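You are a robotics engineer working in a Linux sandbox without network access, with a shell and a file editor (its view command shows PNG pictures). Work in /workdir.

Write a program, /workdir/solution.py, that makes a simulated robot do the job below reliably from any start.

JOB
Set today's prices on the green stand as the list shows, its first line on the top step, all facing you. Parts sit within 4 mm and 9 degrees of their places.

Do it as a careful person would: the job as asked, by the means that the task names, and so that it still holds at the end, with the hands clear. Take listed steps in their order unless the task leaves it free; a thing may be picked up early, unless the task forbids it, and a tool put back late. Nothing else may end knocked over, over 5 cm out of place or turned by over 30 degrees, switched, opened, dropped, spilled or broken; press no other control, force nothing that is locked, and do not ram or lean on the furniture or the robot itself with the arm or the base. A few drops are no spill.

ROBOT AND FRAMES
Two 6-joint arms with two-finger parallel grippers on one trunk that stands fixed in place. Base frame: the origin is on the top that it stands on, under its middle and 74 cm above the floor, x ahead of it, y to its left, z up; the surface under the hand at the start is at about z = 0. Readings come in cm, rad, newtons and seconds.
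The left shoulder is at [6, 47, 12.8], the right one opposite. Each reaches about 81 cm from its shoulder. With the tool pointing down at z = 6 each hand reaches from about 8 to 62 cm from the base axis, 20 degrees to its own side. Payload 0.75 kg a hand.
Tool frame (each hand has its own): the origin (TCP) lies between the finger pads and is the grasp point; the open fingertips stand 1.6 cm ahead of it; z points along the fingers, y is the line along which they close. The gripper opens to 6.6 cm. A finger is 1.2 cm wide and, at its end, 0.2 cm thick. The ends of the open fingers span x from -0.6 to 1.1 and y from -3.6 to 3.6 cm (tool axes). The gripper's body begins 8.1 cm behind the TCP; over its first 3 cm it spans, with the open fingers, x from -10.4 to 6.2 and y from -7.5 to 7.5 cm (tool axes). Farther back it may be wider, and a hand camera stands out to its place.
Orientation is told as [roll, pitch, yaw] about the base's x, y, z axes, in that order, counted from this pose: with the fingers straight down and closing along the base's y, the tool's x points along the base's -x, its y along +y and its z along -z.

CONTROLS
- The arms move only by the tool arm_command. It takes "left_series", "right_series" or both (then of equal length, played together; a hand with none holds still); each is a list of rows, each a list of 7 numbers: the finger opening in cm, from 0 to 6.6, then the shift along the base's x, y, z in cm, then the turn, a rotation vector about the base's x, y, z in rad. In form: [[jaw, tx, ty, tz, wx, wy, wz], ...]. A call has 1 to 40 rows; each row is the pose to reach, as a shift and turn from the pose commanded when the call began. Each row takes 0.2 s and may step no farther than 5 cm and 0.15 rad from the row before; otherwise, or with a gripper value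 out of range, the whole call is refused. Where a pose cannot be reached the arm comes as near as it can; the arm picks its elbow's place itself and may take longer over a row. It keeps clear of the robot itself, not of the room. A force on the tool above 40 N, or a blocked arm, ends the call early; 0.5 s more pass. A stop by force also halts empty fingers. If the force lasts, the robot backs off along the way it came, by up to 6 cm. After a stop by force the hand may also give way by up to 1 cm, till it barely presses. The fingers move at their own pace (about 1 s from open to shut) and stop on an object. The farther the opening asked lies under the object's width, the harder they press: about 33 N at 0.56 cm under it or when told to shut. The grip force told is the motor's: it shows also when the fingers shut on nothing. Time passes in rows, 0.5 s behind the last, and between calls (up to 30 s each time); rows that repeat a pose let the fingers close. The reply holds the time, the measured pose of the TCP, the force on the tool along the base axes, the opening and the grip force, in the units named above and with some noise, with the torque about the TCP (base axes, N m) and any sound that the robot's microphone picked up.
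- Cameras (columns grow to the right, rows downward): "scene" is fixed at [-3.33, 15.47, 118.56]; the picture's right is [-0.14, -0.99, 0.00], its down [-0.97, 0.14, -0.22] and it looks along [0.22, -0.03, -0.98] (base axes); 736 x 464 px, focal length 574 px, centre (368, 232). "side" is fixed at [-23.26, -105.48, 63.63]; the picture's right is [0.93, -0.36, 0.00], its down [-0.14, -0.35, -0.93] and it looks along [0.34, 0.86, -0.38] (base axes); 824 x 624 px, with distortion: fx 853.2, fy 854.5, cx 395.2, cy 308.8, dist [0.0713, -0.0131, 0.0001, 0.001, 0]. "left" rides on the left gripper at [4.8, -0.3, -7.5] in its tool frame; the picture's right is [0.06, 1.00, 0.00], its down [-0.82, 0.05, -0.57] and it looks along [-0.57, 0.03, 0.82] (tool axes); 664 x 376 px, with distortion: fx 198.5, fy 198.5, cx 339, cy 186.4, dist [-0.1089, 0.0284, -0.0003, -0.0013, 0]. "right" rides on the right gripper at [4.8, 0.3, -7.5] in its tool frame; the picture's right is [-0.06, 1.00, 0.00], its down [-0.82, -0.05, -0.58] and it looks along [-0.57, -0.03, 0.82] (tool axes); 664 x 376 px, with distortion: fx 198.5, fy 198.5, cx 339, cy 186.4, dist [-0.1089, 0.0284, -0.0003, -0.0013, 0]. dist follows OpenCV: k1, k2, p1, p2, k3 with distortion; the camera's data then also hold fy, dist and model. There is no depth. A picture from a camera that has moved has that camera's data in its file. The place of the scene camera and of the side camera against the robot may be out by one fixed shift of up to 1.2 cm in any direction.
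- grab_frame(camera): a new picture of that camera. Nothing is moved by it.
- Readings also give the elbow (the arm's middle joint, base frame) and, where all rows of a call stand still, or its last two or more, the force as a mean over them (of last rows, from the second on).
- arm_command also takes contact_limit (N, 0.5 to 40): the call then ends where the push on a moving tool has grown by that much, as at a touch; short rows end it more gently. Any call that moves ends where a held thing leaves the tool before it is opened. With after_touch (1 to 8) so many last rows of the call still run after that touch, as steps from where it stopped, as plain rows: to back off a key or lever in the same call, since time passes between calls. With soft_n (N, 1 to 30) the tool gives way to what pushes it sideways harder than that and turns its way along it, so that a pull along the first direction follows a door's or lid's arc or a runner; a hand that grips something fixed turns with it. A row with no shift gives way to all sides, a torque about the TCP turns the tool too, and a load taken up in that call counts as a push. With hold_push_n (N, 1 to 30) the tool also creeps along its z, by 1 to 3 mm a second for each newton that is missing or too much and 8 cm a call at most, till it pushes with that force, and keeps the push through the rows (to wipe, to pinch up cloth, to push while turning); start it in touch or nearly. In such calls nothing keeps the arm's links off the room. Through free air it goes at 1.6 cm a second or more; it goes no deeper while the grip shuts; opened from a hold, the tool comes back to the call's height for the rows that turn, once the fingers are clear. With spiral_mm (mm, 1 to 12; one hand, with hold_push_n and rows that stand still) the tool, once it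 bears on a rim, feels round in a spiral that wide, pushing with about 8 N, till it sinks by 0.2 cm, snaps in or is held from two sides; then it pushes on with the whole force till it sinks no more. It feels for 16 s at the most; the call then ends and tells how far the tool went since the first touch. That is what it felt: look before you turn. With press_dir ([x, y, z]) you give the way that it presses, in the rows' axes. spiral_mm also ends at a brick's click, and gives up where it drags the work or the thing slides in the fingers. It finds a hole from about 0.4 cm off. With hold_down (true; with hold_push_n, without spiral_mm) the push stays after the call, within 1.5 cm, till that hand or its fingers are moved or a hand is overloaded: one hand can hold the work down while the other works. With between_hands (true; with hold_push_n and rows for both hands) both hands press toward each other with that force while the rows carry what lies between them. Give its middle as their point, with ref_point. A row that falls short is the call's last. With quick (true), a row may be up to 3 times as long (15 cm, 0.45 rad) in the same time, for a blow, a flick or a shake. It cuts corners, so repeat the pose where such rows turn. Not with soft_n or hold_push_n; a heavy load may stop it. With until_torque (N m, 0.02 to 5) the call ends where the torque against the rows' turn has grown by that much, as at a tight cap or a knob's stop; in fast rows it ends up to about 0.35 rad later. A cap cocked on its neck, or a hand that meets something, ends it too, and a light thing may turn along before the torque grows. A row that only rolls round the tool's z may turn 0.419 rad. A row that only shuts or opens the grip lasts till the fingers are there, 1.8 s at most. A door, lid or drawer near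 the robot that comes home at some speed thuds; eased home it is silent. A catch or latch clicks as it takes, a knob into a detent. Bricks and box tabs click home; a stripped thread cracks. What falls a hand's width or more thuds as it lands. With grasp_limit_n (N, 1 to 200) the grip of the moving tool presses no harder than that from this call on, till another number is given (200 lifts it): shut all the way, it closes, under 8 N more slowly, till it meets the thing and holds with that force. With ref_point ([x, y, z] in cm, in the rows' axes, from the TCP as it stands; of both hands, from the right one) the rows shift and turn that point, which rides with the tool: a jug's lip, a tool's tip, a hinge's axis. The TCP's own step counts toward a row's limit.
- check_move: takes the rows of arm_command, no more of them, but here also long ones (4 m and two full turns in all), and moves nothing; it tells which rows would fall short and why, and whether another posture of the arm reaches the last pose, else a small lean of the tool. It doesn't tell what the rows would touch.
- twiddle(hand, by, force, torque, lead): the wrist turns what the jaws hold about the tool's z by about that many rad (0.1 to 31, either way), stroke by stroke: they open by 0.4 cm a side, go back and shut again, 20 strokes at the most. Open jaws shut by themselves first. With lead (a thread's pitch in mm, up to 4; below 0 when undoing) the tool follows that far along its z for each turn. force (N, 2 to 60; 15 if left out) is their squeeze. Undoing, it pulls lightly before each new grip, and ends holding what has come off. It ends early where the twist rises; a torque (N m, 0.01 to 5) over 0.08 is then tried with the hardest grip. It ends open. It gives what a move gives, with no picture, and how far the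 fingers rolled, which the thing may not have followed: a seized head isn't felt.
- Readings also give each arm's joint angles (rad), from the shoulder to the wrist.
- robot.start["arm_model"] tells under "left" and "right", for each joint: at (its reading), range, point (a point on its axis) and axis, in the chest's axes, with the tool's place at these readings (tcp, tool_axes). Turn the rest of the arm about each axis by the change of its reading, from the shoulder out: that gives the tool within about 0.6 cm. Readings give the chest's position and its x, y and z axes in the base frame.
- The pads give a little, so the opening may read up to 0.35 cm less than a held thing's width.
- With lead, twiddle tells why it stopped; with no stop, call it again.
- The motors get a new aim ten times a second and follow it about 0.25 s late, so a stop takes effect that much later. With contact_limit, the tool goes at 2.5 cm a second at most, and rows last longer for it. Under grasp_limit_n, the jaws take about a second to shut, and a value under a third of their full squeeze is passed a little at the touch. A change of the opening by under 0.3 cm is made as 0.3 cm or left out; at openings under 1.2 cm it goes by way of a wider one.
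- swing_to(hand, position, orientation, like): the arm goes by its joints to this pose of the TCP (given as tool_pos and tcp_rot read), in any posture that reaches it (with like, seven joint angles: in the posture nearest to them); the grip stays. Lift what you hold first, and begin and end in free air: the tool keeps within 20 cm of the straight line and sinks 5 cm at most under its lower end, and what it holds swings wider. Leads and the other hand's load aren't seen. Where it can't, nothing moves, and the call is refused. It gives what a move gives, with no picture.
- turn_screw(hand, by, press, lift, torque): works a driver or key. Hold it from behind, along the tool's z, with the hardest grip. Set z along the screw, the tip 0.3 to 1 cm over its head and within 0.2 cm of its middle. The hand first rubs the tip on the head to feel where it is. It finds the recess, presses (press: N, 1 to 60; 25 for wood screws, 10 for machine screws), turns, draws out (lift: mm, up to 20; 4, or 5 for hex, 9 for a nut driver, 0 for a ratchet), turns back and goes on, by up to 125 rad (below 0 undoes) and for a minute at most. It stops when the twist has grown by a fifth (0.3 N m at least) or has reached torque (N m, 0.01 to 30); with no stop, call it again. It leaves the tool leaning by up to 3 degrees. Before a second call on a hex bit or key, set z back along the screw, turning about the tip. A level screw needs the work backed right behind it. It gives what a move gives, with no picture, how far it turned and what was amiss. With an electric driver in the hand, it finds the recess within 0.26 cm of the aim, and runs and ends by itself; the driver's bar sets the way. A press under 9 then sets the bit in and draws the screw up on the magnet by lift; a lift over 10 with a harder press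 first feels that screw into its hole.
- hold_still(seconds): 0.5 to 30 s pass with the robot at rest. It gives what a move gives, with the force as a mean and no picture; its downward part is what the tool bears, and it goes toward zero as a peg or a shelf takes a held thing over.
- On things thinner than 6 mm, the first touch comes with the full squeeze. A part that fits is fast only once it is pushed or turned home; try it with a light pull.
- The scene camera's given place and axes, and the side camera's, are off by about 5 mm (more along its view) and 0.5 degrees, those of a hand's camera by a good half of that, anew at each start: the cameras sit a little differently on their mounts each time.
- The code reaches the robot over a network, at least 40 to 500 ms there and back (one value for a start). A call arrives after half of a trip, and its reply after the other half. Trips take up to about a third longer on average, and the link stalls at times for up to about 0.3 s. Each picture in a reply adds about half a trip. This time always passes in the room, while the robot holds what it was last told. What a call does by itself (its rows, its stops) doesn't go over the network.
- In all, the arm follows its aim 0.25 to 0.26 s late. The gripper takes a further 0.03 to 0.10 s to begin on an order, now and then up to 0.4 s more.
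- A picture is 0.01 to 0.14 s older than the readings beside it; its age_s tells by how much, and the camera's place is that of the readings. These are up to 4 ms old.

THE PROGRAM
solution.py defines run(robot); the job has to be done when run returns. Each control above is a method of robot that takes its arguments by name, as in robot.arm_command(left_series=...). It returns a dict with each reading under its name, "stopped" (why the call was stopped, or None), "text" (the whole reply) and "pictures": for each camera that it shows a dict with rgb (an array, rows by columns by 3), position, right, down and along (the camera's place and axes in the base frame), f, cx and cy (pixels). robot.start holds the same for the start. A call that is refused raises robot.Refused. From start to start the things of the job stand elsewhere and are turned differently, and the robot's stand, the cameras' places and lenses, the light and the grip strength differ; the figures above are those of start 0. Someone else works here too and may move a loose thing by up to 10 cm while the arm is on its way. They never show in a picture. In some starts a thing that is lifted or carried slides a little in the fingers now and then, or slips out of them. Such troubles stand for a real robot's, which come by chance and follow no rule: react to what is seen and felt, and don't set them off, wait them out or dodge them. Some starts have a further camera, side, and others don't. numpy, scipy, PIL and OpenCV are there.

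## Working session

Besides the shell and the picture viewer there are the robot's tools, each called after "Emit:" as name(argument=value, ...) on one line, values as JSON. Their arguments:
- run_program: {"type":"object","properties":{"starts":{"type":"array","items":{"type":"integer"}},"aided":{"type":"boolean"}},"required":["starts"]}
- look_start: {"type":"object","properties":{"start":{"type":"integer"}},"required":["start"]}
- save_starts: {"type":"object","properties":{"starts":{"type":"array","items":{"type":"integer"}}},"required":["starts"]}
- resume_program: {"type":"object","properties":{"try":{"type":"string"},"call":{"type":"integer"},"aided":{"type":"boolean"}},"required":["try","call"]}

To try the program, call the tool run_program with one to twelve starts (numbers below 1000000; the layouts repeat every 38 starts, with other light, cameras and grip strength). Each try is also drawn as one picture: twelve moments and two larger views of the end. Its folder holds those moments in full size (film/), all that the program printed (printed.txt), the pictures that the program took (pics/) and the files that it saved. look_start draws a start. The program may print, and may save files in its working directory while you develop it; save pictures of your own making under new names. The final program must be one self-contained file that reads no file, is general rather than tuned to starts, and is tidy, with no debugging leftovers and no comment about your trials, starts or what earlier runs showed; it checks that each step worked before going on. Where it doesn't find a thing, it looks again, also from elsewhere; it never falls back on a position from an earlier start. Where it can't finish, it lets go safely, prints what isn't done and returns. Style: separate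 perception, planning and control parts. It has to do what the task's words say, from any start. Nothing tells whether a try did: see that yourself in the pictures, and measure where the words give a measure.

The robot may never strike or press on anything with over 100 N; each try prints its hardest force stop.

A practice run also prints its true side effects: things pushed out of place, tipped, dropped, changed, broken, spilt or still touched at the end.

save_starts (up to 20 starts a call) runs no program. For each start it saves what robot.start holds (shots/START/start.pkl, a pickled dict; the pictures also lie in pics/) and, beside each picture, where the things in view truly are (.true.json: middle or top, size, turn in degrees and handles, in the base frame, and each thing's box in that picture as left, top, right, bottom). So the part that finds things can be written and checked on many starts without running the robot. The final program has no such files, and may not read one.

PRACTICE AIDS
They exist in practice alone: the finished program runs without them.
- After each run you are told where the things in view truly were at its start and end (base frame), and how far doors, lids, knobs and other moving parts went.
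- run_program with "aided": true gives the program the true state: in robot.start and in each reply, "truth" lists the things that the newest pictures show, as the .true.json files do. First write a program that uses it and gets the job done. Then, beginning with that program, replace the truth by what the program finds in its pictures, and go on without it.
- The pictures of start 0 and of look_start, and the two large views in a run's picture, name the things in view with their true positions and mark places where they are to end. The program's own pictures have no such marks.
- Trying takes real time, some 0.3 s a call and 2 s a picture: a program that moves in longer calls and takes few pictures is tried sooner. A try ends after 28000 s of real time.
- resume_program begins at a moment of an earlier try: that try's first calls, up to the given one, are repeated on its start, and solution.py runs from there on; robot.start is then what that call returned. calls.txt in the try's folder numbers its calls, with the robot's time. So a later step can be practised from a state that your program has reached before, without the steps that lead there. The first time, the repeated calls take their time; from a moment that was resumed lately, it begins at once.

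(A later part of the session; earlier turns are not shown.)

```bash
cd /workdir && cat src/d_stray.py src/d_piece.py
```

```text
# =============================================================================
# Perception: a piece that has fallen, searched for in several views at once
# =============================================================================

SIDES = np.array([[0, 1, 0], [0, 0, 1], [0, -1, 0], [0, 0, -1]])
BLURS = (2.2, 1.4, 0.9)
RESTING_WAYS = ((0.12, 0.0, 0.02), (0.8, 0.0, 0.35), (1.2, 1.25, 0.2), (1.2, -1.25, 0.2))


class Evidence:
    """What one view holds of a fallen piece: edges that nothing known explains, and its colour."""

    def __init__(self, view, fixtures, piece):
        self.view, self.eye = view, view.pose[:3, 3]
        smooth = cv2.GaussianBlur(view.rgb, (0, 0), 0.9)
        across, down = (cv2.Sobel(tint(smooth), -1, *order) for order in ((1, 0), (0, 1)))
        edges = cv2.Canny(np.int16(1000 * across), np.int16(1000 * down), 55, 110, L2gradient=True) / 255
        known = np.zeros(edges.shape, np.uint8)
        pixels = np.stack(np.meshgrid(np.arange(0, view.width, 2), np.arange(0, view.height, 2)), -1) + 0.5
        rays, depth = unit(view.rays(pixels.reshape(-1, 2))), np.inf
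        for fixture in fixtures:
            placed, model = inverse(view.pose) @ fixture.pose, fixture.model(0.08)
            for pixel in model.outline(view, placed, model.edges(view, placed)[0])[0]:
                cv2.circle(known, np.int32(pixel + 0.5).tolist(), 1, 1, -1)
            depth = np.minimum(depth, model.cast(inverse(placed)[:3, 3], rays @ placed[:3, :3])[0])
        self.depth = depth.reshape(pixels.shape[:2])
        doubled = np.angle(np.sum((across + 1j * down) ** 2, 2))
        edges = np.dstack([np.cos(doubled), np.sin(doubled)]) * (edges * (1 - 0.6 * known))[..., None]
        self.edges = {blur: 2.5 * blur * cv2.GaussianBlur(edges, (0, 0), blur) @ [1, 1j] for blur in BLURS}
        bare = [fixture.colour if (seen := bare_colour(view, fixture)) is None else seen for fixture in fixtures]
        own, other = (np.min([np.linalg.norm(chroma(smooth) - chroma(colour), axis=2) for colour in colours], 0)
                      for colours in ((piece.colour, WHITE), bare))
        self.likeness = np.clip(3 * other / (own + other) - 0.7, 0, 1)

    def sample(self, image, points):
        """An image's values at points of the base frame, whether they are in sight, and their pixels."""
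        local = np.float32(points - self.eye) @ np.float32(self.view.pose[:3, :3])
        pixels = self.view.project(local) + 0.5
        shown = self.view.shows(pixels)
        columns, rows = np.moveaxis(pixels.astype(int) * shown[..., None], -1, 0)
        shown &= np.linalg.norm(local, axis=-1) < self.depth[rows // 2, columns // 2] + 0.3
        return image[rows, columns], shown, pixels

    def weigh(self, size, centres, axes, rims, blur):
        """For boxes of this size: how much of their outline is matched, how much shows, and how alike they look."""
        eye = np.einsum("ni,nij->nj", self.eye - centres, axes)
        side_shows = np.sign(eye @ SIDES.T - np.abs(SIDES) @ size / 2)
        faces = np.stack([side_shows ** 2, -side_shows]) * np.sign(eye[:, :1]) * size[0] / 2
        edges, shown, pixels = self.sample(self.edges[blur], rims + faces[..., None, None] * axes[:, None, None, :, 0])
        doubled = 2 * np.angle(np.gradient(pixels @ [1, 1j], axis=-1))
        matched = np.clip(-np.real(edges * np.exp(-1j * doubled)), -0.2, 0.8) * shown
        alike, inner_shown, _ = self.sample(self.likeness, 0.3 * centres[:, None] + 0.7 * rims[:, :, 0])
        return matched.mean((0, 2, 3)), shown.mean((0, 2, 3)), np.where(inner_shown, alike, 0.8).mean(1)


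def ground(fixtures, points, slots=()):
    """The height of the table, the step or, for the slots given, the slot's floor under each point."""
    heights = np.zeros(points.shape[:-1])
    for fixture in fixtures:
        x, y, _ = np.moveaxis(transform(inverse(fixture.pose), points), -1, 0)
        levels = [(low, high, high[2]) for low, high, *_ in fixture.steps]
        levels += [(*slot.opening()[:2], slot.floor[2]) for slot in fixture.slots if slot in slots]
        for low, high, height in levels:
            heights[(x > low[0]) & (x < high[0]) & (y > low[1]) & (y < high[1])] = height
    return heights


def rim_points(size, centres, axes, shares):
    """Points along the four sides of boxes, at these shares of the way from each side's middle to its end."""
    rim = (SIDES[:, None] + np.cross(SIDES, [1, 0, 0])[:, None] * shares[:, None]) * size / 2
    return centres[:, None, None] + np.einsum("nij,skj->nski", axes, rim)


def empty_slots(fixtures, spot):
    """The empty slots, those nearest to a spot first."""
    return sorted((slot for fixture in fixtures for slot in fixture.slots if slot.piece is None),
                  key=lambda slot: np.linalg.norm(slot.seat()[:2, 3] - spot[:2]))


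class Search:
    """Looks for a piece that has a corner in one of some empty slots: seated, cocked or over on its side."""

    def __init__(self, views, fixtures, piece, slots):
        self.fixtures, self.slots, self.size = fixtures, slots, piece.high - piece.low
        self.evidence = [Evidence(view, fixtures, piece) for view in views]
        self.dice = np.random.default_rng(0)

    def gap(self, centres, axes):
        """How far the piece would have to sink from each of these poses till it rests."""
        points = rim_points(self.size, centres, axes, np.linspace(-1, 1, 6, endpoint=False))
        return np.min(points[..., 2] - ground(self.fixtures, points, self.slots), (1, 2))

    def doubt(self, centres, axes):
        """What speaks against these poses: floating, toppling, or a lowest corner that is in none of the slots."""
        floating = np.clip(np.abs(self.gap(centres, axes)) - 0.2, 0, 1.5)
        toppling = np.maximum(-axes[:, 2, 2], 0) + np.maximum(0.92 - axes[:, 0, 0], 0)
        lowest = centres - np.einsum("nij,nj->ni", axes, np.sign(axes[:, 2]) * self.size * [0, 0.5, 0.5])
        beyond = [np.abs(transform(inverse(slot.seat()), lowest)) - [0.45, slot.width / 2 + 0.4, 0.7]
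                  for slot in self.slots]
        return 0.1 * floating + 3 * toppling + 0.3 * np.maximum(beyond, 0).sum(-1).min(0)

    def score(self, centres, axes, blur):
        rims = rim_points(self.size, centres, axes, np.linspace(-0.83, 0.83, 6))
        rims[..., 2] = np.maximum(rims[..., 2], ground(self.fixtures, rims))
        matched, shown, alike = np.mean([each.weigh(self.size, centres, axes, rims, blur) for each in self.evidence], 0)
        return matched / np.maximum(shown, 0.5) + 0.3 * alike - self.doubt(centres, axes)

    def guesses(self, slot, shift, roll, sway, count=1000):
        """Poses at rest in a slot, scattered by a shift along it and a sway round a roll; the best come first."""
        angles = self.dice.normal([roll, 0, 0], [sway, 0.12, 0.04], (count, 3))
        axes = slot.seat()[:3, :3] @ turn(angles * [0, 1, 1]) @ turn(angles * [1, 0, 0])
        centres = self.dice.normal(slot.seat()[:3, 3], [0.15, shift, 0], (count, 3)) + axes @ MIDDLE * [1, 0.3, 1]
        centres[:, 2] -= self.gap(centres, axes)
        best = np.argsort(-self.score(centres, axes, BLURS[0]))
        return centres[best], axes[best]

    def climb(self, centres, axes, stride, blur):
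        """Try small changes to each pose and keep the best of each; the best poses come first."""
        steps = self.dice.normal(0, stride, (len(centres), 200 // len(centres), 6))
        steps[:, 0] = 0
        centres = (centres[:, None] + steps[..., :3]).reshape(-1, 3)
        axes = turn(steps[..., 3:].reshape(-1, 3) / 3) @ np.repeat(axes, steps.shape[1], 0)
        scores = self.score(centres, axes, blur).reshape(steps.shape[:2])
        best = (scores.argmax(1) + steps.shape[1] * np.arange(len(scores)))[np.argsort(-scores.max(1))]
        return centres[best], axes[best]

    def candidates(self):
        """For each slot and way to rest in it, the best pose and its score, with either end as the foot."""
        for slot, way in itertools.product(self.slots, RESTING_WAYS):
            centres, axes = self.guesses(slot, *way)
            for blur, keep in zip(BLURS, (8, 4, 2)):
                for stride in np.geomspace(0.07, 0.02, 6) * blur:
                    centres, axes = self.climb(centres[:keep], axes[:keep], stride, blur)
            for ends in ([1, 1, 1], [1, -1, -1]):
                yield pose(centres[0], axes[0] * ends) @ pose(-MIDDLE), self.score(centres, axes, BLURS[-1])[0]


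def digit_support(views, piece, standing):
    """What the views read on a tile at this pose: its own digit speaks for the pose, another one against it."""
    readings = [read_tile(view, inverse(view.pose) @ standing) for view in views if piece.width == TILE_WIDTH]
    digits = {digit for digit, legibility in readings if legibility}
    return 0.1 if piece.digit in digits else -0.3 if digits else 0.0


def find_standing(views, fixtures, piece, spot):
    """The pose of a piece in one of the slots near a spot, borne out by its digit or its rim's colour; or None.

    The digit tells which end is the foot; failing that, it is the lower end or the one nearer to the spot.
    """
    rated = []
    for found, score in Search(views, fixtures, piece, empty_slots(fixtures, spot)[:3]).candidates():
        score += digit_support(views, piece, found)
        score += 0.05 * np.mean([shows_rim(view, inverse(view.pose) @ found, piece) for view in views])
        rated.append((found, score + 0.02 * (found[2, 2] - np.linalg.norm(found[:2, 3] - spot[:2]))))
    found, score = max(rated, key=lambda candidate: candidate[1])
    dev("found", score=score, known=0, centre=transform(found, MIDDLE), turn=np.degrees(turn_vector(found[:3, :3])), found=found, spot=spot, piece=piece, near=empty_slots(fixtures, spot)[0].fixture.name, views=len(views), fixtures={f.name: (f.pose, [s.piece and (s.piece.width, s.piece.colour, s.trust) for s in f.slots]) for f in fixtures})  # DEV
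    return found if score > 0.68 and found[2, 2] > -0.4 else None


# =============================================================================
# Perception: one piece, seen edge-on by the hand that is at it
# =============================================================================

def rim_breaks(view, placed, rim):
    """Where the colour changes along a line on a piece's rim: the points, how strongly, and if it only brightens."""
    dense = np.vstack([np.linspace(first, last, 60, endpoint=False) for first, last in zip(rim, rim[1:])])
    lengths = np.r_[0, np.cumsum(np.linalg.norm(np.diff(view.project(transform(placed, dense)), axis=0), axis=1))]
    even = np.stack([np.interp(np.arange(0, lengths[-1] + 4, 0.5), lengths, column) for column in dense.T], 1)
    pixels = view.project(transform(placed, even[:, None] + np.outer(np.linspace(-0.12, 0.12, 5), [1, 0, 0])))
    profile = gaussian_filter1d(view.colours(pixels).mean(1), 1.2, axis=0)
    slope = np.linalg.norm(np.gradient(profile, axis=0), axis=1)
    peaks = np.flatnonzero((slope >= maximum_filter1d(slope, 9)) & view.covers(pixels[:, 2], 1))
    peaks = peaks[(peaks >= 8) & (peaks < len(slope) - 8)]
    sharp, broad = (tint(profile[peaks + reach]) - tint(profile[peaks - reach]) for reach in (4, 8))
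    strength = np.minimum(np.linalg.norm(sharp, axis=1), np.linalg.norm(2 * sharp - broad, axis=1))
    brightens = unit(sharp) @ unit(np.ones(3)) > 0.9
    keep = np.sort(np.argsort(-strength)[:min(10, np.sum(strength > 0.035))])
    return even[peaks[keep]], strength[keep], brightens[keep]


class Slide:
    """How far a piece has shifted (y, z) and turned in its own plane, searched for on a grid.

    The evidence is where the colour breaks along the piece's rim: at the foot and the top of the
    camera's end, whose y has the sign near, and at the top of the other end. A break between these
    speaks against a pose, unless it may be the end of the hand's shadow.
    """

    GRID = np.stack(np.meshgrid(np.arange(-15, 16) * 0.04, np.arange(-36, 21) * 0.05, np.arange(-17, 18) * 0.015,
                                indexing="ij"), -1)
    PIVOT = np.array([0, 0, 4.2])

    def __init__(self, piece, placed, near, pinch=0.0):
        self.first, self.near, self.pinch, self.step = placed, near, pinch, np.zeros(3)
        self.eye = inverse(placed)[:3, 3]
        end = near * piece.width / 2
        self.rim = np.array([[0, end, 0], [0, end, 2.2], [0, end, PIECE_HEIGHT], [0, -end, PIECE_HEIGHT]])
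        arms = (self.rim - self.PIVOT) @ [0, 1, 1j]
        moved = arms * np.exp(1j * self.GRID[..., 2:]) + (self.GRID @ [1, 1j, 0])[..., None] + 1j * self.PIVOT[2]
        self.bearings = self.bearing(moved.real, moved.imag)

    def bearing(self, y, z):
        return self.near * np.arctan2(self.eye[1] - y, self.eye[2] - z)

    def placed(self):
        """The piece's likely pose in the camera's frame."""
        return self.first @ pose(self.PIVOT + [0, *self.step[:2]], turn([self.step[2], 0, 0])) @ pose(-self.PIVOT)

    def odds(self, end_play, loose):
        """Between two pictures a loose piece mostly stays, now and then sags, and seldom is knocked askew."""
        events = ((1.0, [0, 0, 0], [0.05 + end_play / 2, 0.04, 0.006]),
                  (0.05 * loose, [0, -0.35, 0.04 * self.pinch], [0.07, 0.3, 0.01 + 0.03 * abs(self.pinch)]),
                  (0.0025 * loose, [0, 0, 0], [0.25, 0.5, 0.14]))
        return sum(weight * np.exp(-0.5 * np.sum(((self.GRID - self.step - change) / spread) ** 2, -1))
                   for weight, change, spread in events)

    def observe(self, view, foot_seen, end_play=0.0, loose=True):
        """Follow the piece into a new picture. Gives the number of corners that show where they should."""
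        beyond, placed = np.array([0, 2.5 * self.near, 0]), self.placed()
        breaks, strength, brightens = rim_breaks(view, placed, [self.rim[0] + beyond, *self.rim, self.rim[-1] - beyond])
        _, y, z = transform(inverse(self.first) @ placed, breaks).T
        scale = np.arange(-0.5, 1.6, 0.001)
        pixels = (scale[:, None] - self.bearing(y, z)) * view.focal[1]
        support = np.log1p(np.exp(-0.5 * (pixels / 1.2) ** 2) @ (60 * np.minimum(strength / 0.2, 1) ** 3))
        passed = (pixels > 0) @ np.clip(strength - 0.1, 0, np.where(brightens, 0.05, 1))
        corners = np.interp(self.bearings[..., [0, 2, 3] if foot_seen else [2, 3]], scale, support)
        corners[..., -1] *= (self.bearings[..., 3] - self.bearings[..., 2]) * view.focal[1] > 4
        amiss = np.interp(self.bearings[..., 2:] - 0.025, scale, passed)
        amiss -= np.interp(self.bearings[..., [0 if foot_seen else 1, 2]] + 0.025, scale, passed)
        odds = self.odds(end_play, loose) * np.exp(corners.sum(-1) - np.clip(15 * amiss, 0, 3).sum(-1))
        best = self.GRID.reshape(-1, 3)[odds.argmax()]
        odds *= np.all(np.abs(self.GRID - best) < [0.1, 0.12, 0.02], axis=-1)
        self.step = np.tensordot(odds, self.GRID, 3) / odds.sum()
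        return int(np.sum(np.tensordot(odds, corners, 3) > odds.sum()))


def pinched(hold):
    """A piece's pose in the tool once the pads have centred it and pressed it flat between them."""
    normal = [0, np.sign(hold[1, 0]), 0]
    axes = turn(np.cross(hold[:3, 0], normal)) @ hold[:3, :3]
    return pose(transform(hold, Slide.PIVOT) * [1, 0, 1], axes) @ pose(-Slide.PIVOT)


def foot_in_sight(view, slide, fixture):
    """Whether the foot of a piece's near end shows, with no other piece or decimal point to blend with."""
    to_fixture = inverse(fixture.pose) @ view.pose
    eye, model = to_fixture[:3, 3], fixture.model()
    sight = transform(to_fixture @ slide.placed(), slide.rim[0] + [[0, 0, 0], [0, 0.5 * slide.near, 0]]) - eye
    distance, _, box = model.cast(eye, unit(sight))
    on_piece = np.isfinite(distance) & np.isclose((model.high - model.low)[box, 0], PIECE_THICKNESS)
    beyond_end = slide.near * (inverse(slide.placed())[1, 3] - slide.rim[0, 1]) > 1
    return beyond_end and distance[0] > np.linalg.norm(sight[0]) and not on_piece.any()


def shows_rim(view, placed, piece):
    """Whether a piece's colour shows where its top is at this pose in the camera's frame."""
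    colour = view.median_colour(transform(placed, piece.top()))
    return colour is not None and np.linalg.norm(chroma(colour) - chroma(piece.colour)) < 0.4


def card_sits(view, slot, card, near):
    """Whether a view from over a slot shows both top corners of a card where they are when it is seated."""
    for lean in (0.0, -0.035, 0.035, -0.07, 0.07):
        placed = inverse(view.pose) @ slot.seat() @ pose(axes=turn([0, lean, 0]))
        if not shows_rim(view, placed, card):
            continue
        slide = Slide(card, placed, near)
        corners = slide.observe(view, False, SLOT_END_PLAY)
        dev("stands", lean=lean, corners=corners, step=slide.step)  # DEV
        if corners == 2 and np.all(np.abs(slide.step) < [0.35, 0.35, 0.07]):
            return True
    return False
```

```bash
cd /workdir && ls runs | tail -12 && cat t62.py && cat src/f_plan.py
```

```text
025_start335
025_start340
025_start341
026_start301
027_start381
027_start391
027_start403
027_start406
027_start409
027_start411
027_start415
027_start416
"""replay 'found' entries: t62.py RUN idx"""
from lg import *
def rebuild(L,i):
    e=L[i][1]
    fx=[make_stand(),make_rack('left'),make_rack('right')]
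    for f in fx:
        f.pose,sl=e['fixtures'][f.name]
        for s,p in zip(f.slots,sl):
            s.note(None) if not p else s.note(Piece(p[0],p[1]),p[2])
    looks=[j for j in range(i) if L[j][0]=='look'][-e['views']:]
    return fx,[mkview(L[j][1]) for j in looks]
def mkview(l):
    v=getview(l);v.pose=l['tool']@l['mount']
    for sign,hull in itertools.product((-1,1),FINGER_HULLS):
        v.hide(transform(inverse(l['mount']),finger_points(hull,max(l['opening'],.5),sign)),2)
    return v
def outline(im,v,P,piece,col,s=3):
    c=transform(inverse(v.pose)@P,piece.corners())
    for a,b in ((0,1),(1,3),(3,2),(2,0),(5,7),(1,5),(3,7)):
        px=v.project(np.linspace(c[a],c[b],12))
        cv2.polylines(im,[np.int32((px+.5)*s)],False,col,1)
if __name__=='__main__':
    L=load(sys.argv[1]);i=int(sys.argv[2]);e=L[i][1]
    fx,views=rebuild(L,i);p=e['piece'];piece=Piece(p['width'],p['colour'],p['digit'])
    slots=empty_slots(fx,e['spot'])[:3];print([str(s) for s in slots],e['spot'])
    for found,score in Search(views,fx,piece,slots).candidates():
        print('%.2f %.1f'%(score,digit_support(views,piece,found)),transform(found,MIDDLE),np.degrees(turn_vector(found[:3,:3])))
    ims=[]
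    for v in views:
        im=cv2.resize(np.uint8(v.rgb[...,::-1]),None,fx=3,fy=3,interpolation=cv2.INTER_CUBIC)
        seat=empty_slots(fx,e['found'][:3,3])[0].seat()
        outline(im,v,seat,piece,(255,255,0));outline(im,v,e['found'],piece,(0,0,255))
        c=np.int32(3*v.project(transform(inverse(v.pose)@seat,MIDDLE[None]))[0])
        im=cv2.copyMakeBorder(im,220,220,220,220,0);ims.append(im[c[1]:c[1]+440,c[0]+30:c[0]+410])
    cv2.imwrite('v/a.png',np.hstack(ims))

# =============================================================================
# Planning
# =============================================================================

DOWN = np.diag([-1.0, 1.0, -1.0])
OUTWARD = {"left": 1, "right": -1}
WIDE_OPEN, AJAR = 6.6, 3.0
PADS = np.array([0.3, 0, 1.2])
COMFORTABLE_STRETCH, FULL_STRETCH = 56.5, 59.0
LEAN_RANGE = (-0.2, 0.86)
TIPPING_ROLL, LYING_ROLL = 0.56, 1.12
CLEARANCE = 2.5
HUE_TOLERANCE = 0.55


def working_axes(side, lean=0.0):
    """Fingers down and closing along x, the camera on the arm's own side, leaning away from it."""
    outward = OUTWARD[side]
    return turn([-outward * lean, 0, 0]) @ turn([0, 0, -outward * np.pi / 2]) @ DOWN


def rest_pose(side, lean=0.0):
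    return pose([25, 52 * OUTWARD[side], 27], working_axes(side, lean))


def grasp_pose(side, piece, lean, inward=0.0):
    """The tool in the piece's frame: the fingertips pinch its faces, a card's nearer to the camera."""
    axes = working_axes(side, lean)
    along = OUTWARD[side] * (0.3 * (piece.width - TILE_WIDTH) - inward)
    return pose([0, along, PIECE_HEIGHT - 1.9 + 0.5 * lean] - axes @ PADS, axes)


def grasp_lean(side, offset, wanted):
    """The lean against a piece with this offset from its seat that the hand has room for, nearest to the wanted."""
    cocked = -OUTWARD[side] * turn_vector(offset[:3, :3])[0]
    return np.clip(wanted + cocked, LEAN_RANGE[0], LEAN_RANGE[1] - 0.15 * abs(cocked)) - cocked


def excess_lean(lean):
    """How far a lean lies beyond the range that the hand has room for."""
    return lean - np.clip(lean, *LEAN_RANGE)


def set_down_pose(side, piece, slot, lean):
    """A piece's pose in a slot: seated or, if held with a lean beyond the hand's range, cocked on a corner.

    Past its tipping point it is laid almost on its side, so that it does not tumble on.
    """
    excess = excess_lean(lean)
    roll = OUTWARD[side] * (excess if abs(excess) < TIPPING_ROLL else np.sign(excess) * LYING_ROLL)
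    return slot.seat() @ pose([0, slot.depth * np.sin(roll), piece.width / 2 * abs(np.sin(roll))], turn([roll, 0, 0]))


def skyline(fixtures, first, last, margin):
    """Height of the highest thing near the straight way between two points."""
    way = np.linspace(first[:3], last[:3], 40)
    top = 0.0
    for fixture in fixtures:
        model = fixture.model()
        local = transform(inverse(fixture.pose), way)[:, None, :2]
        near = np.all((local > model.low[:, :2] - margin) & (local < model.high[:, :2] + margin), axis=2).any(0)
        top = max([top, *model.high[near, 2]])
    return top


def carrying_height(fixtures, piece, first, last):
    """How high a piece's foot has to be carried between two points."""
    return skyline(fixtures, first, last, np.array([2.5, piece.width / 2 + 2.5])) + CLEARANCE


def choose_lean(stretch, side, piece, target):
    """The least lean of the hand with which the arm holds the piece well over its target."""
    over = raised(target.seat(), PIECE_HEIGHT + CLEARANCE)
    for lean in np.radians(np.arange(6 if piece.width == TILE_WIDTH else 12, 46, 3)):
        if stretch(over @ grasp_pose(side, piece, lean)) < COMFORTABLE_STRETCH:
            break
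    return lean


def mismatch(piece, target, lines):
    """How badly a piece fits what the list asks for in a slot of the stand; from 1 on it is wrong."""
    line = lines[STEPS - 1 - target.row]
    if piece.width != target.width or not piece.legibility:
        return np.inf
    if target.column == 0:
        return hue_gap(piece.colour, line.colour) / HUE_TOLERANCE
    return 0.0 if piece.digit == line.digits[target.column - 1] else np.inf


def plan_moves(lines, stand, racks, chains):
    """(side, source, target) for each empty slot of the stand that a piece in the racks fits.

    The steps are filled from the bottom up, so the hand never works in front of taller pieces,
    and within a step the far reaches come first, while the leaning hand has room.
    """
    targets = [slot for slot in stand.slots if slot.piece is None]
    sources = [(side, slot) for side, rack in racks.items() for slot in rack.slots if slot.piece]
    costs = np.full((len(targets), len(sources)), 1e3)
    for (i, target), (j, (side, source)) in itertools.product(enumerate(targets), enumerate(sources)):
        wrong = mismatch(source.piece, target, lines)
        if wrong < 1:
            costs[i, j] = 20 * wrong + (chains[side].stretch(target.seat() @ pose(axes=DOWN)) / 50) ** 4
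    moves = [(*sources[j], targets[i]) for i, j in zip(*linear_sum_assignment(costs)) if costs[i, j] < 1e3]
    return sorted(moves, key=lambda move: (move[2].row, -chains[move[0]].stretch(move[2].seat() @ pose(axes=DOWN))))
```

```bash
cd /workdir && cat src/g_arm.py && cat src/z_dev.py mkdev.sh mkfinal.py
```

```text
# =============================================================================
# Control: one arm, moved by its own readings
# =============================================================================

class Trouble(Exception):
    """A step did not work."""


@contextlib.contextmanager
def attempt():
    """Tell of a step that does not work, and go on."""
    try:
        yield
    except Trouble as trouble:
        dev("trouble", text=str(trouble))  # DEV
        print(f"A step failed: {trouble}.")


class Chain:
    """The arm's kinematics."""

    TURNING = [0, 1, 3, 4, 5, 6]

    def __init__(self, start, side):
        model = start["arm_model"][side]
        chest = np.array(start["chest position"], float)
        self.rest = np.array(model["at"])[self.TURNING]
        self.points = np.array(model["point"])[self.TURNING] + chest
        self.axes = unit(np.array(model["axis"])[self.TURNING])
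        self.tool = pose(model["tcp"] + chest, turn(turn_vector(np.array(model["tool_axes"]).T)))
        self.shoulder = self.points[1]
        self.wrist = transform(inverse(self.tool), self.points[4])

    def forward(self, joints):
        """The tool's pose, and how it shifts and turns with each joint."""
        frame, points, axes = np.eye(4), [], []
        for point, axis, angle in zip(self.points, self.axes, joints - self.rest):
            points.append(transform(frame, point))
            axes.append(frame[:3, :3] @ axis)
            rotation = turn(axis * angle)
            frame = frame @ pose(point - rotation @ point, rotation)
        tool = frame @ self.tool
        return tool, np.hstack([np.cross(axes, tool[:3, 3] - points), axes]).T

    def solve(self, goal, joints):
        for _ in range(6):
            tool, jacobian = self.forward(joints)
            step = np.linalg.solve(jacobian.T @ jacobian + 1e-3 * np.eye(6), jacobian.T @ difference(goal, tool))
            joints = joints + step / max(1, np.abs(step).max() / 0.4)
        return joints

    def stretch(self, tool):
        """Distance from the shoulder to the wrist with the tool at this pose."""
        return np.linalg.norm(transform(tool, self.wrist) - self.shoulder)

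    def drawn_in(self, tool, by):
        """A pose shifted level toward the shoulder."""
        return pose(by * unit((self.shoulder - tool[:3, 3]) * [1, 1, 0])) @ tool

    def within_reach(self, tool):
        return self.drawn_in(tool, max(self.stretch(tool) - FULL_STRETCH, 0))


class Friction:
    """Tracks how far each joint's command must lead before the joint follows.

    lead is the command's place within the joint's dead band and play is half that band's width;
    a small Kalman filter per joint corrects both whenever a joint is seen to slide or to stick.
    """

    def __init__(self):
        self.play = np.array([4.0, 15.0, 7.0, 8.0, 5.0, 4.0]) * 1e-3
        self.lead = np.zeros(6)
        self.cover = np.zeros((6, 2, 2))
        self.travelled(np.zeros((1, 6)))

    def travelled(self, steps):
        """A long move was made, by these joint steps."""
        for step in steps:
            self.lead = np.clip(self.lead + step, -self.play, self.play)
        self.cover[:, 0, 1] = self.cover[:, 1, 0] = 0
        self.cover[:, 0, 0] = (0.35 * self.play) ** 2
        self.cover[:, 1, 1] = np.minimum(self.cover[:, 1, 1] + (0.15 * self.play) ** 2, (0.25 * self.play) ** 2)

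    def slack(self, wanted):
        """What to add to the command before each joint starts to turn the wanted way."""
        way = np.sign(wanted)
        doubt = np.sqrt(np.maximum(self.cover[:, 0, 0] + self.cover[:, 1, 1] - 2 * way * self.cover[:, 0, 1], 0))
        pressing = self.lead - np.clip(self.lead, -1.15 * self.play, 1.15 * self.play)
        return way * np.maximum(self.play - way * (self.lead - pressing) - 0.5 * doubt, 0) - pressing

    def nudged(self, ordered, wanted, moved):
        self.lead += ordered - moved
        for joint, way in enumerate(np.sign(wanted)):
            surplus = way * self.lead[joint] - self.play[joint]
            slid = way * moved[joint] > 5e-4
            if way == 0 or not (slid or surplus > 0):
                continue
            row = np.array([way, -1.0])
            cover = self.cover[joint] + np.diag([5e-4, 3e-4]) ** 2
            gain = cover @ row / (row @ cover @ row + 7e-4 ** 2)
            self.lead[joint] -= gain[0] * surplus
            self.play[joint] = np.clip(self.play[joint] - gain[1] * surplus, 1e-3, 0.04)
            self.cover[joint] = cover - np.outer(gain, row @ cover)


class Arm:
    """Turns poses and small corrections into rows for the robot."""

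    def __init__(self, robot, side):
        self.robot, self.side = robot, side
        self.chain = Chain(robot.start, side)
        self.friction = Friction()
        self.note(robot.start)
        self.jaw = min(self.opening, WIDE_OPEN)

    def note(self, reply):
        angles = reply[self.side + "_tcp_rot"]
        self.reading = pose(reply[self.side + "_tool_pos"], Rotation.from_euler("xyz", angles).as_matrix() @ DOWN)
        self.joints = np.array(reply[self.side + "_joint angles"])[Chain.TURNING]
        self.opening = reply[self.side + "_gripper_width"]
        self.force = np.array(reply[self.side + "_wrist_force"])  # DEV
        self.stopped = reply["stopped"] or ("out of reach" if "out of reach" in reply["text"] else None)

    def commanded(self):
        return self.chain.forward(self.joints + self.friction.lead)[0]

    def play(self, origin, poses):
        rows = [[float(self.jaw)] + difference(goal, origin).tolist() for goal in poses]
        try:
            self.note(self.robot.arm_command(**{self.side + "_series": rows}))
        except self.robot.Refused as refusal:
            raise Trouble(f"a move of the {self.side} arm was refused: {refusal}") from refusal

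    def check(self):
        if self.stopped:
            raise Trouble(f"the {self.side} arm was stopped: {self.stopped}")

    def reaches(self, step):
        """Whether the arm could make this shift and turn."""
        reply = self.robot.check_move(**{self.side + "_series": [[float(self.jaw), *map(float, step)]]})
        return "short by" not in reply["text"]

    def travel(self, waypoints, pace=3.0):
        """Go through the waypoints, as far as they are in reach, in straight lines that start and end gently."""
        here = origin = self.commanded()
        poses = []
        for goal in map(self.chain.within_reach, waypoints):
            step = difference(goal, here)
            count = int(np.ceil(1.5 * max(np.linalg.norm(step[:3]) / pace, np.linalg.norm(step[3:]) / 0.14, 1)))
            shares = np.arange(1, count + 1) / count
            poses += [displaced(here, step * share * share * (3 - 2 * share)) for share in shares]
            here = goal
        poses.append(here)
        for first in range(0, len(poses), 40):
            part = poses[first:first + 40]
            joints = [self.joints + self.friction.lead]
            for goal in part:
                joints.append(self.chain.solve(goal, joints[-1]))
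            self.play(origin, part)
            self.friction.travelled(np.diff(joints, axis=0))
            self.check()
            origin = part[-1]

    def nudge(self, step, point, tolerance, pace=0.6, free=True):
        """Shift and turn a point of the tool by a little, taking up each joint's slack first.

        Joints that would have to reverse are spared where the tolerance allows. Without free, the
        tool may meet something, so nothing is learnt from a joint that does not follow.
        """
        tool, jacobian = self.chain.forward(self.joints)
        goal = self.chain.within_reach(displaced(tool @ pose(point), step) @ pose(-point))
        step = difference(goal @ pose(point), tool @ pose(point))
        jacobian[:3] += np.cross(jacobian[3:].T, tool[:3, :3] @ point).T
        scaled, aim = jacobian / tolerance[:, None], step / tolerance
        options = []
        for used in itertools.product((1.0, 0.0), repeat=6):
            columns = scaled * used
            solver = np.linalg.solve(columns.T @ columns + 4 * np.eye(6), columns.T)
            scatter = (4e-4 * np.array(used) + 0.08 * np.abs(self.friction.slack(solver @ aim))) * scaled
            options.append((np.sum((scaled @ solver @ aim - aim) ** 2) + np.sum(scatter ** 2), solver))
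        solver = min(options[:-1], key=lambda option: option[0])[1]
        wanted = solver @ aim
        outcome = difference(self.chain.forward(self.joints + wanted)[0] @ pose(point), tool @ pose(point))
        wanted += solver @ (scaled @ wanted - outcome / tolerance)
        if np.abs(wanted).max() > 0.7:
            raise Trouble(f"the {self.side} arm would have to swing too far for a correction")

        slack = self.friction.slack(wanted)
        before, command = self.joints, self.joints + self.friction.lead
        count = int(np.ceil(max(np.linalg.norm(step[:3]) / pace, np.abs(wanted).max() / 0.05)))
        path = [*np.linspace(command, command + slack, 2 + int(np.abs(slack).max() / 0.035))[1:],
                *np.linspace(command + slack, command + slack + wanted, 1 + count)[1:]]
        self.play(self.commanded(), [self.chain.forward(joints)[0] for joints in path + 2 * path[-1:]])
        if self.stopped or free and np.abs(wanted).max() > 0.06:
            self.friction.travelled([slack + wanted])
        else:
            self.friction.nudged(slack + wanted, wanted * free, self.joints - before)
        dev("nudge", side=self.side, wanted=wanted, slack=slack, moved=self.joints - before, play=self.friction.play.copy(), q=before, free=free)  # DEV
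        self.check()

    def grip(self, jaw, rows=3):
        self.jaw, before = jaw, self.joints
        self.play(np.eye(4), [np.eye(4)] * rows)
        self.friction.nudged(np.zeros(6), np.zeros(6), self.joints - before)

import pickle as _pk, traceback as _tb, time as _tm
_LOG = []
def dev(kind, **data):
    for k, v in list(data.items()):
        if isinstance(v, Model): data[k] = {a: getattr(v, a) for a in ("low", "high", "top", "side", "trust") if hasattr(v, a)}
        elif isinstance(v, (Fit, Piece)): data[k] = {a: b for a, b in vars(v).items() if a != "obs"}
    _LOG.append((kind, data))
class _Proxy:
    def __init__(s, r): s.r = r; s.start = r.start; s.Refused = r.Refused
    def __getattr__(s, name):
        def call(**k):
            r = getattr(s.r, name)(**k)
            c = dict(r); c["pictures"] = {n: {a: b for a, b in p.items() if a != "rgb"} for n, p in r.get("pictures", {}).items()}
            _LOG.append((name, dict(args=k, reply=c))); return r
        return call
_run = run
def run(robot):
    t = _tm.process_time()
    _LOG.append(("start", dict(reply={k: v for k, v in robot.start.items() if k != "pictures"})))
    try: _run(_Proxy(robot))
    except Exception: print(_tb.format_exc()[-900:])
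    _pk.dump(_LOG, open("log.pkl", "wb")); print("cpu", round(_tm.process_time() - t))
cat src/[a-z]_*.py > solution.py
import glob,re,ast,collections
s='\n\n'.join(open(f).read() for f in sorted(glob.glob('/workdir/src/[a-y]_*.py')))
s=''.join(l for l in s.splitlines(True) if not l.rstrip().endswith('# DEV'))
s=re.sub(r'\n{4,}','\n\n\n',s).rstrip()+'\n'
assert not re.search(r'\bdev\(',s)
open('/workdir/solution.py','w').write(s)
t=ast.parse(s);words=collections.Counter(re.findall(r'\w+',s))
names={n.name for n in ast.walk(t) if isinstance(n,(ast.FunctionDef,ast.ClassDef,ast.alias))}|{n.id for n in ast.walk(t) if isinstance(n,ast.Name) and isinstance(n.ctx,ast.Store)}|{n.arg for n in ast.walk(t) if isinstance(n,ast.arg)}
loads={n.attr for n in ast.walk(t) if isinstance(n,ast.Attribute) and isinstance(n.ctx,ast.Load)}
print('lines',s.count('\n'),'unused',[n for n in names if words[n]==1],{n.attr for n in ast.walk(t) if isinstance(n,ast.Attribute) and isinstance(n.ctx,ast.Store)}-loads)
for i,l in enumerate(s.split('\n')):
    if len(l)>120: print('long',i,l.strip()[:60])
```

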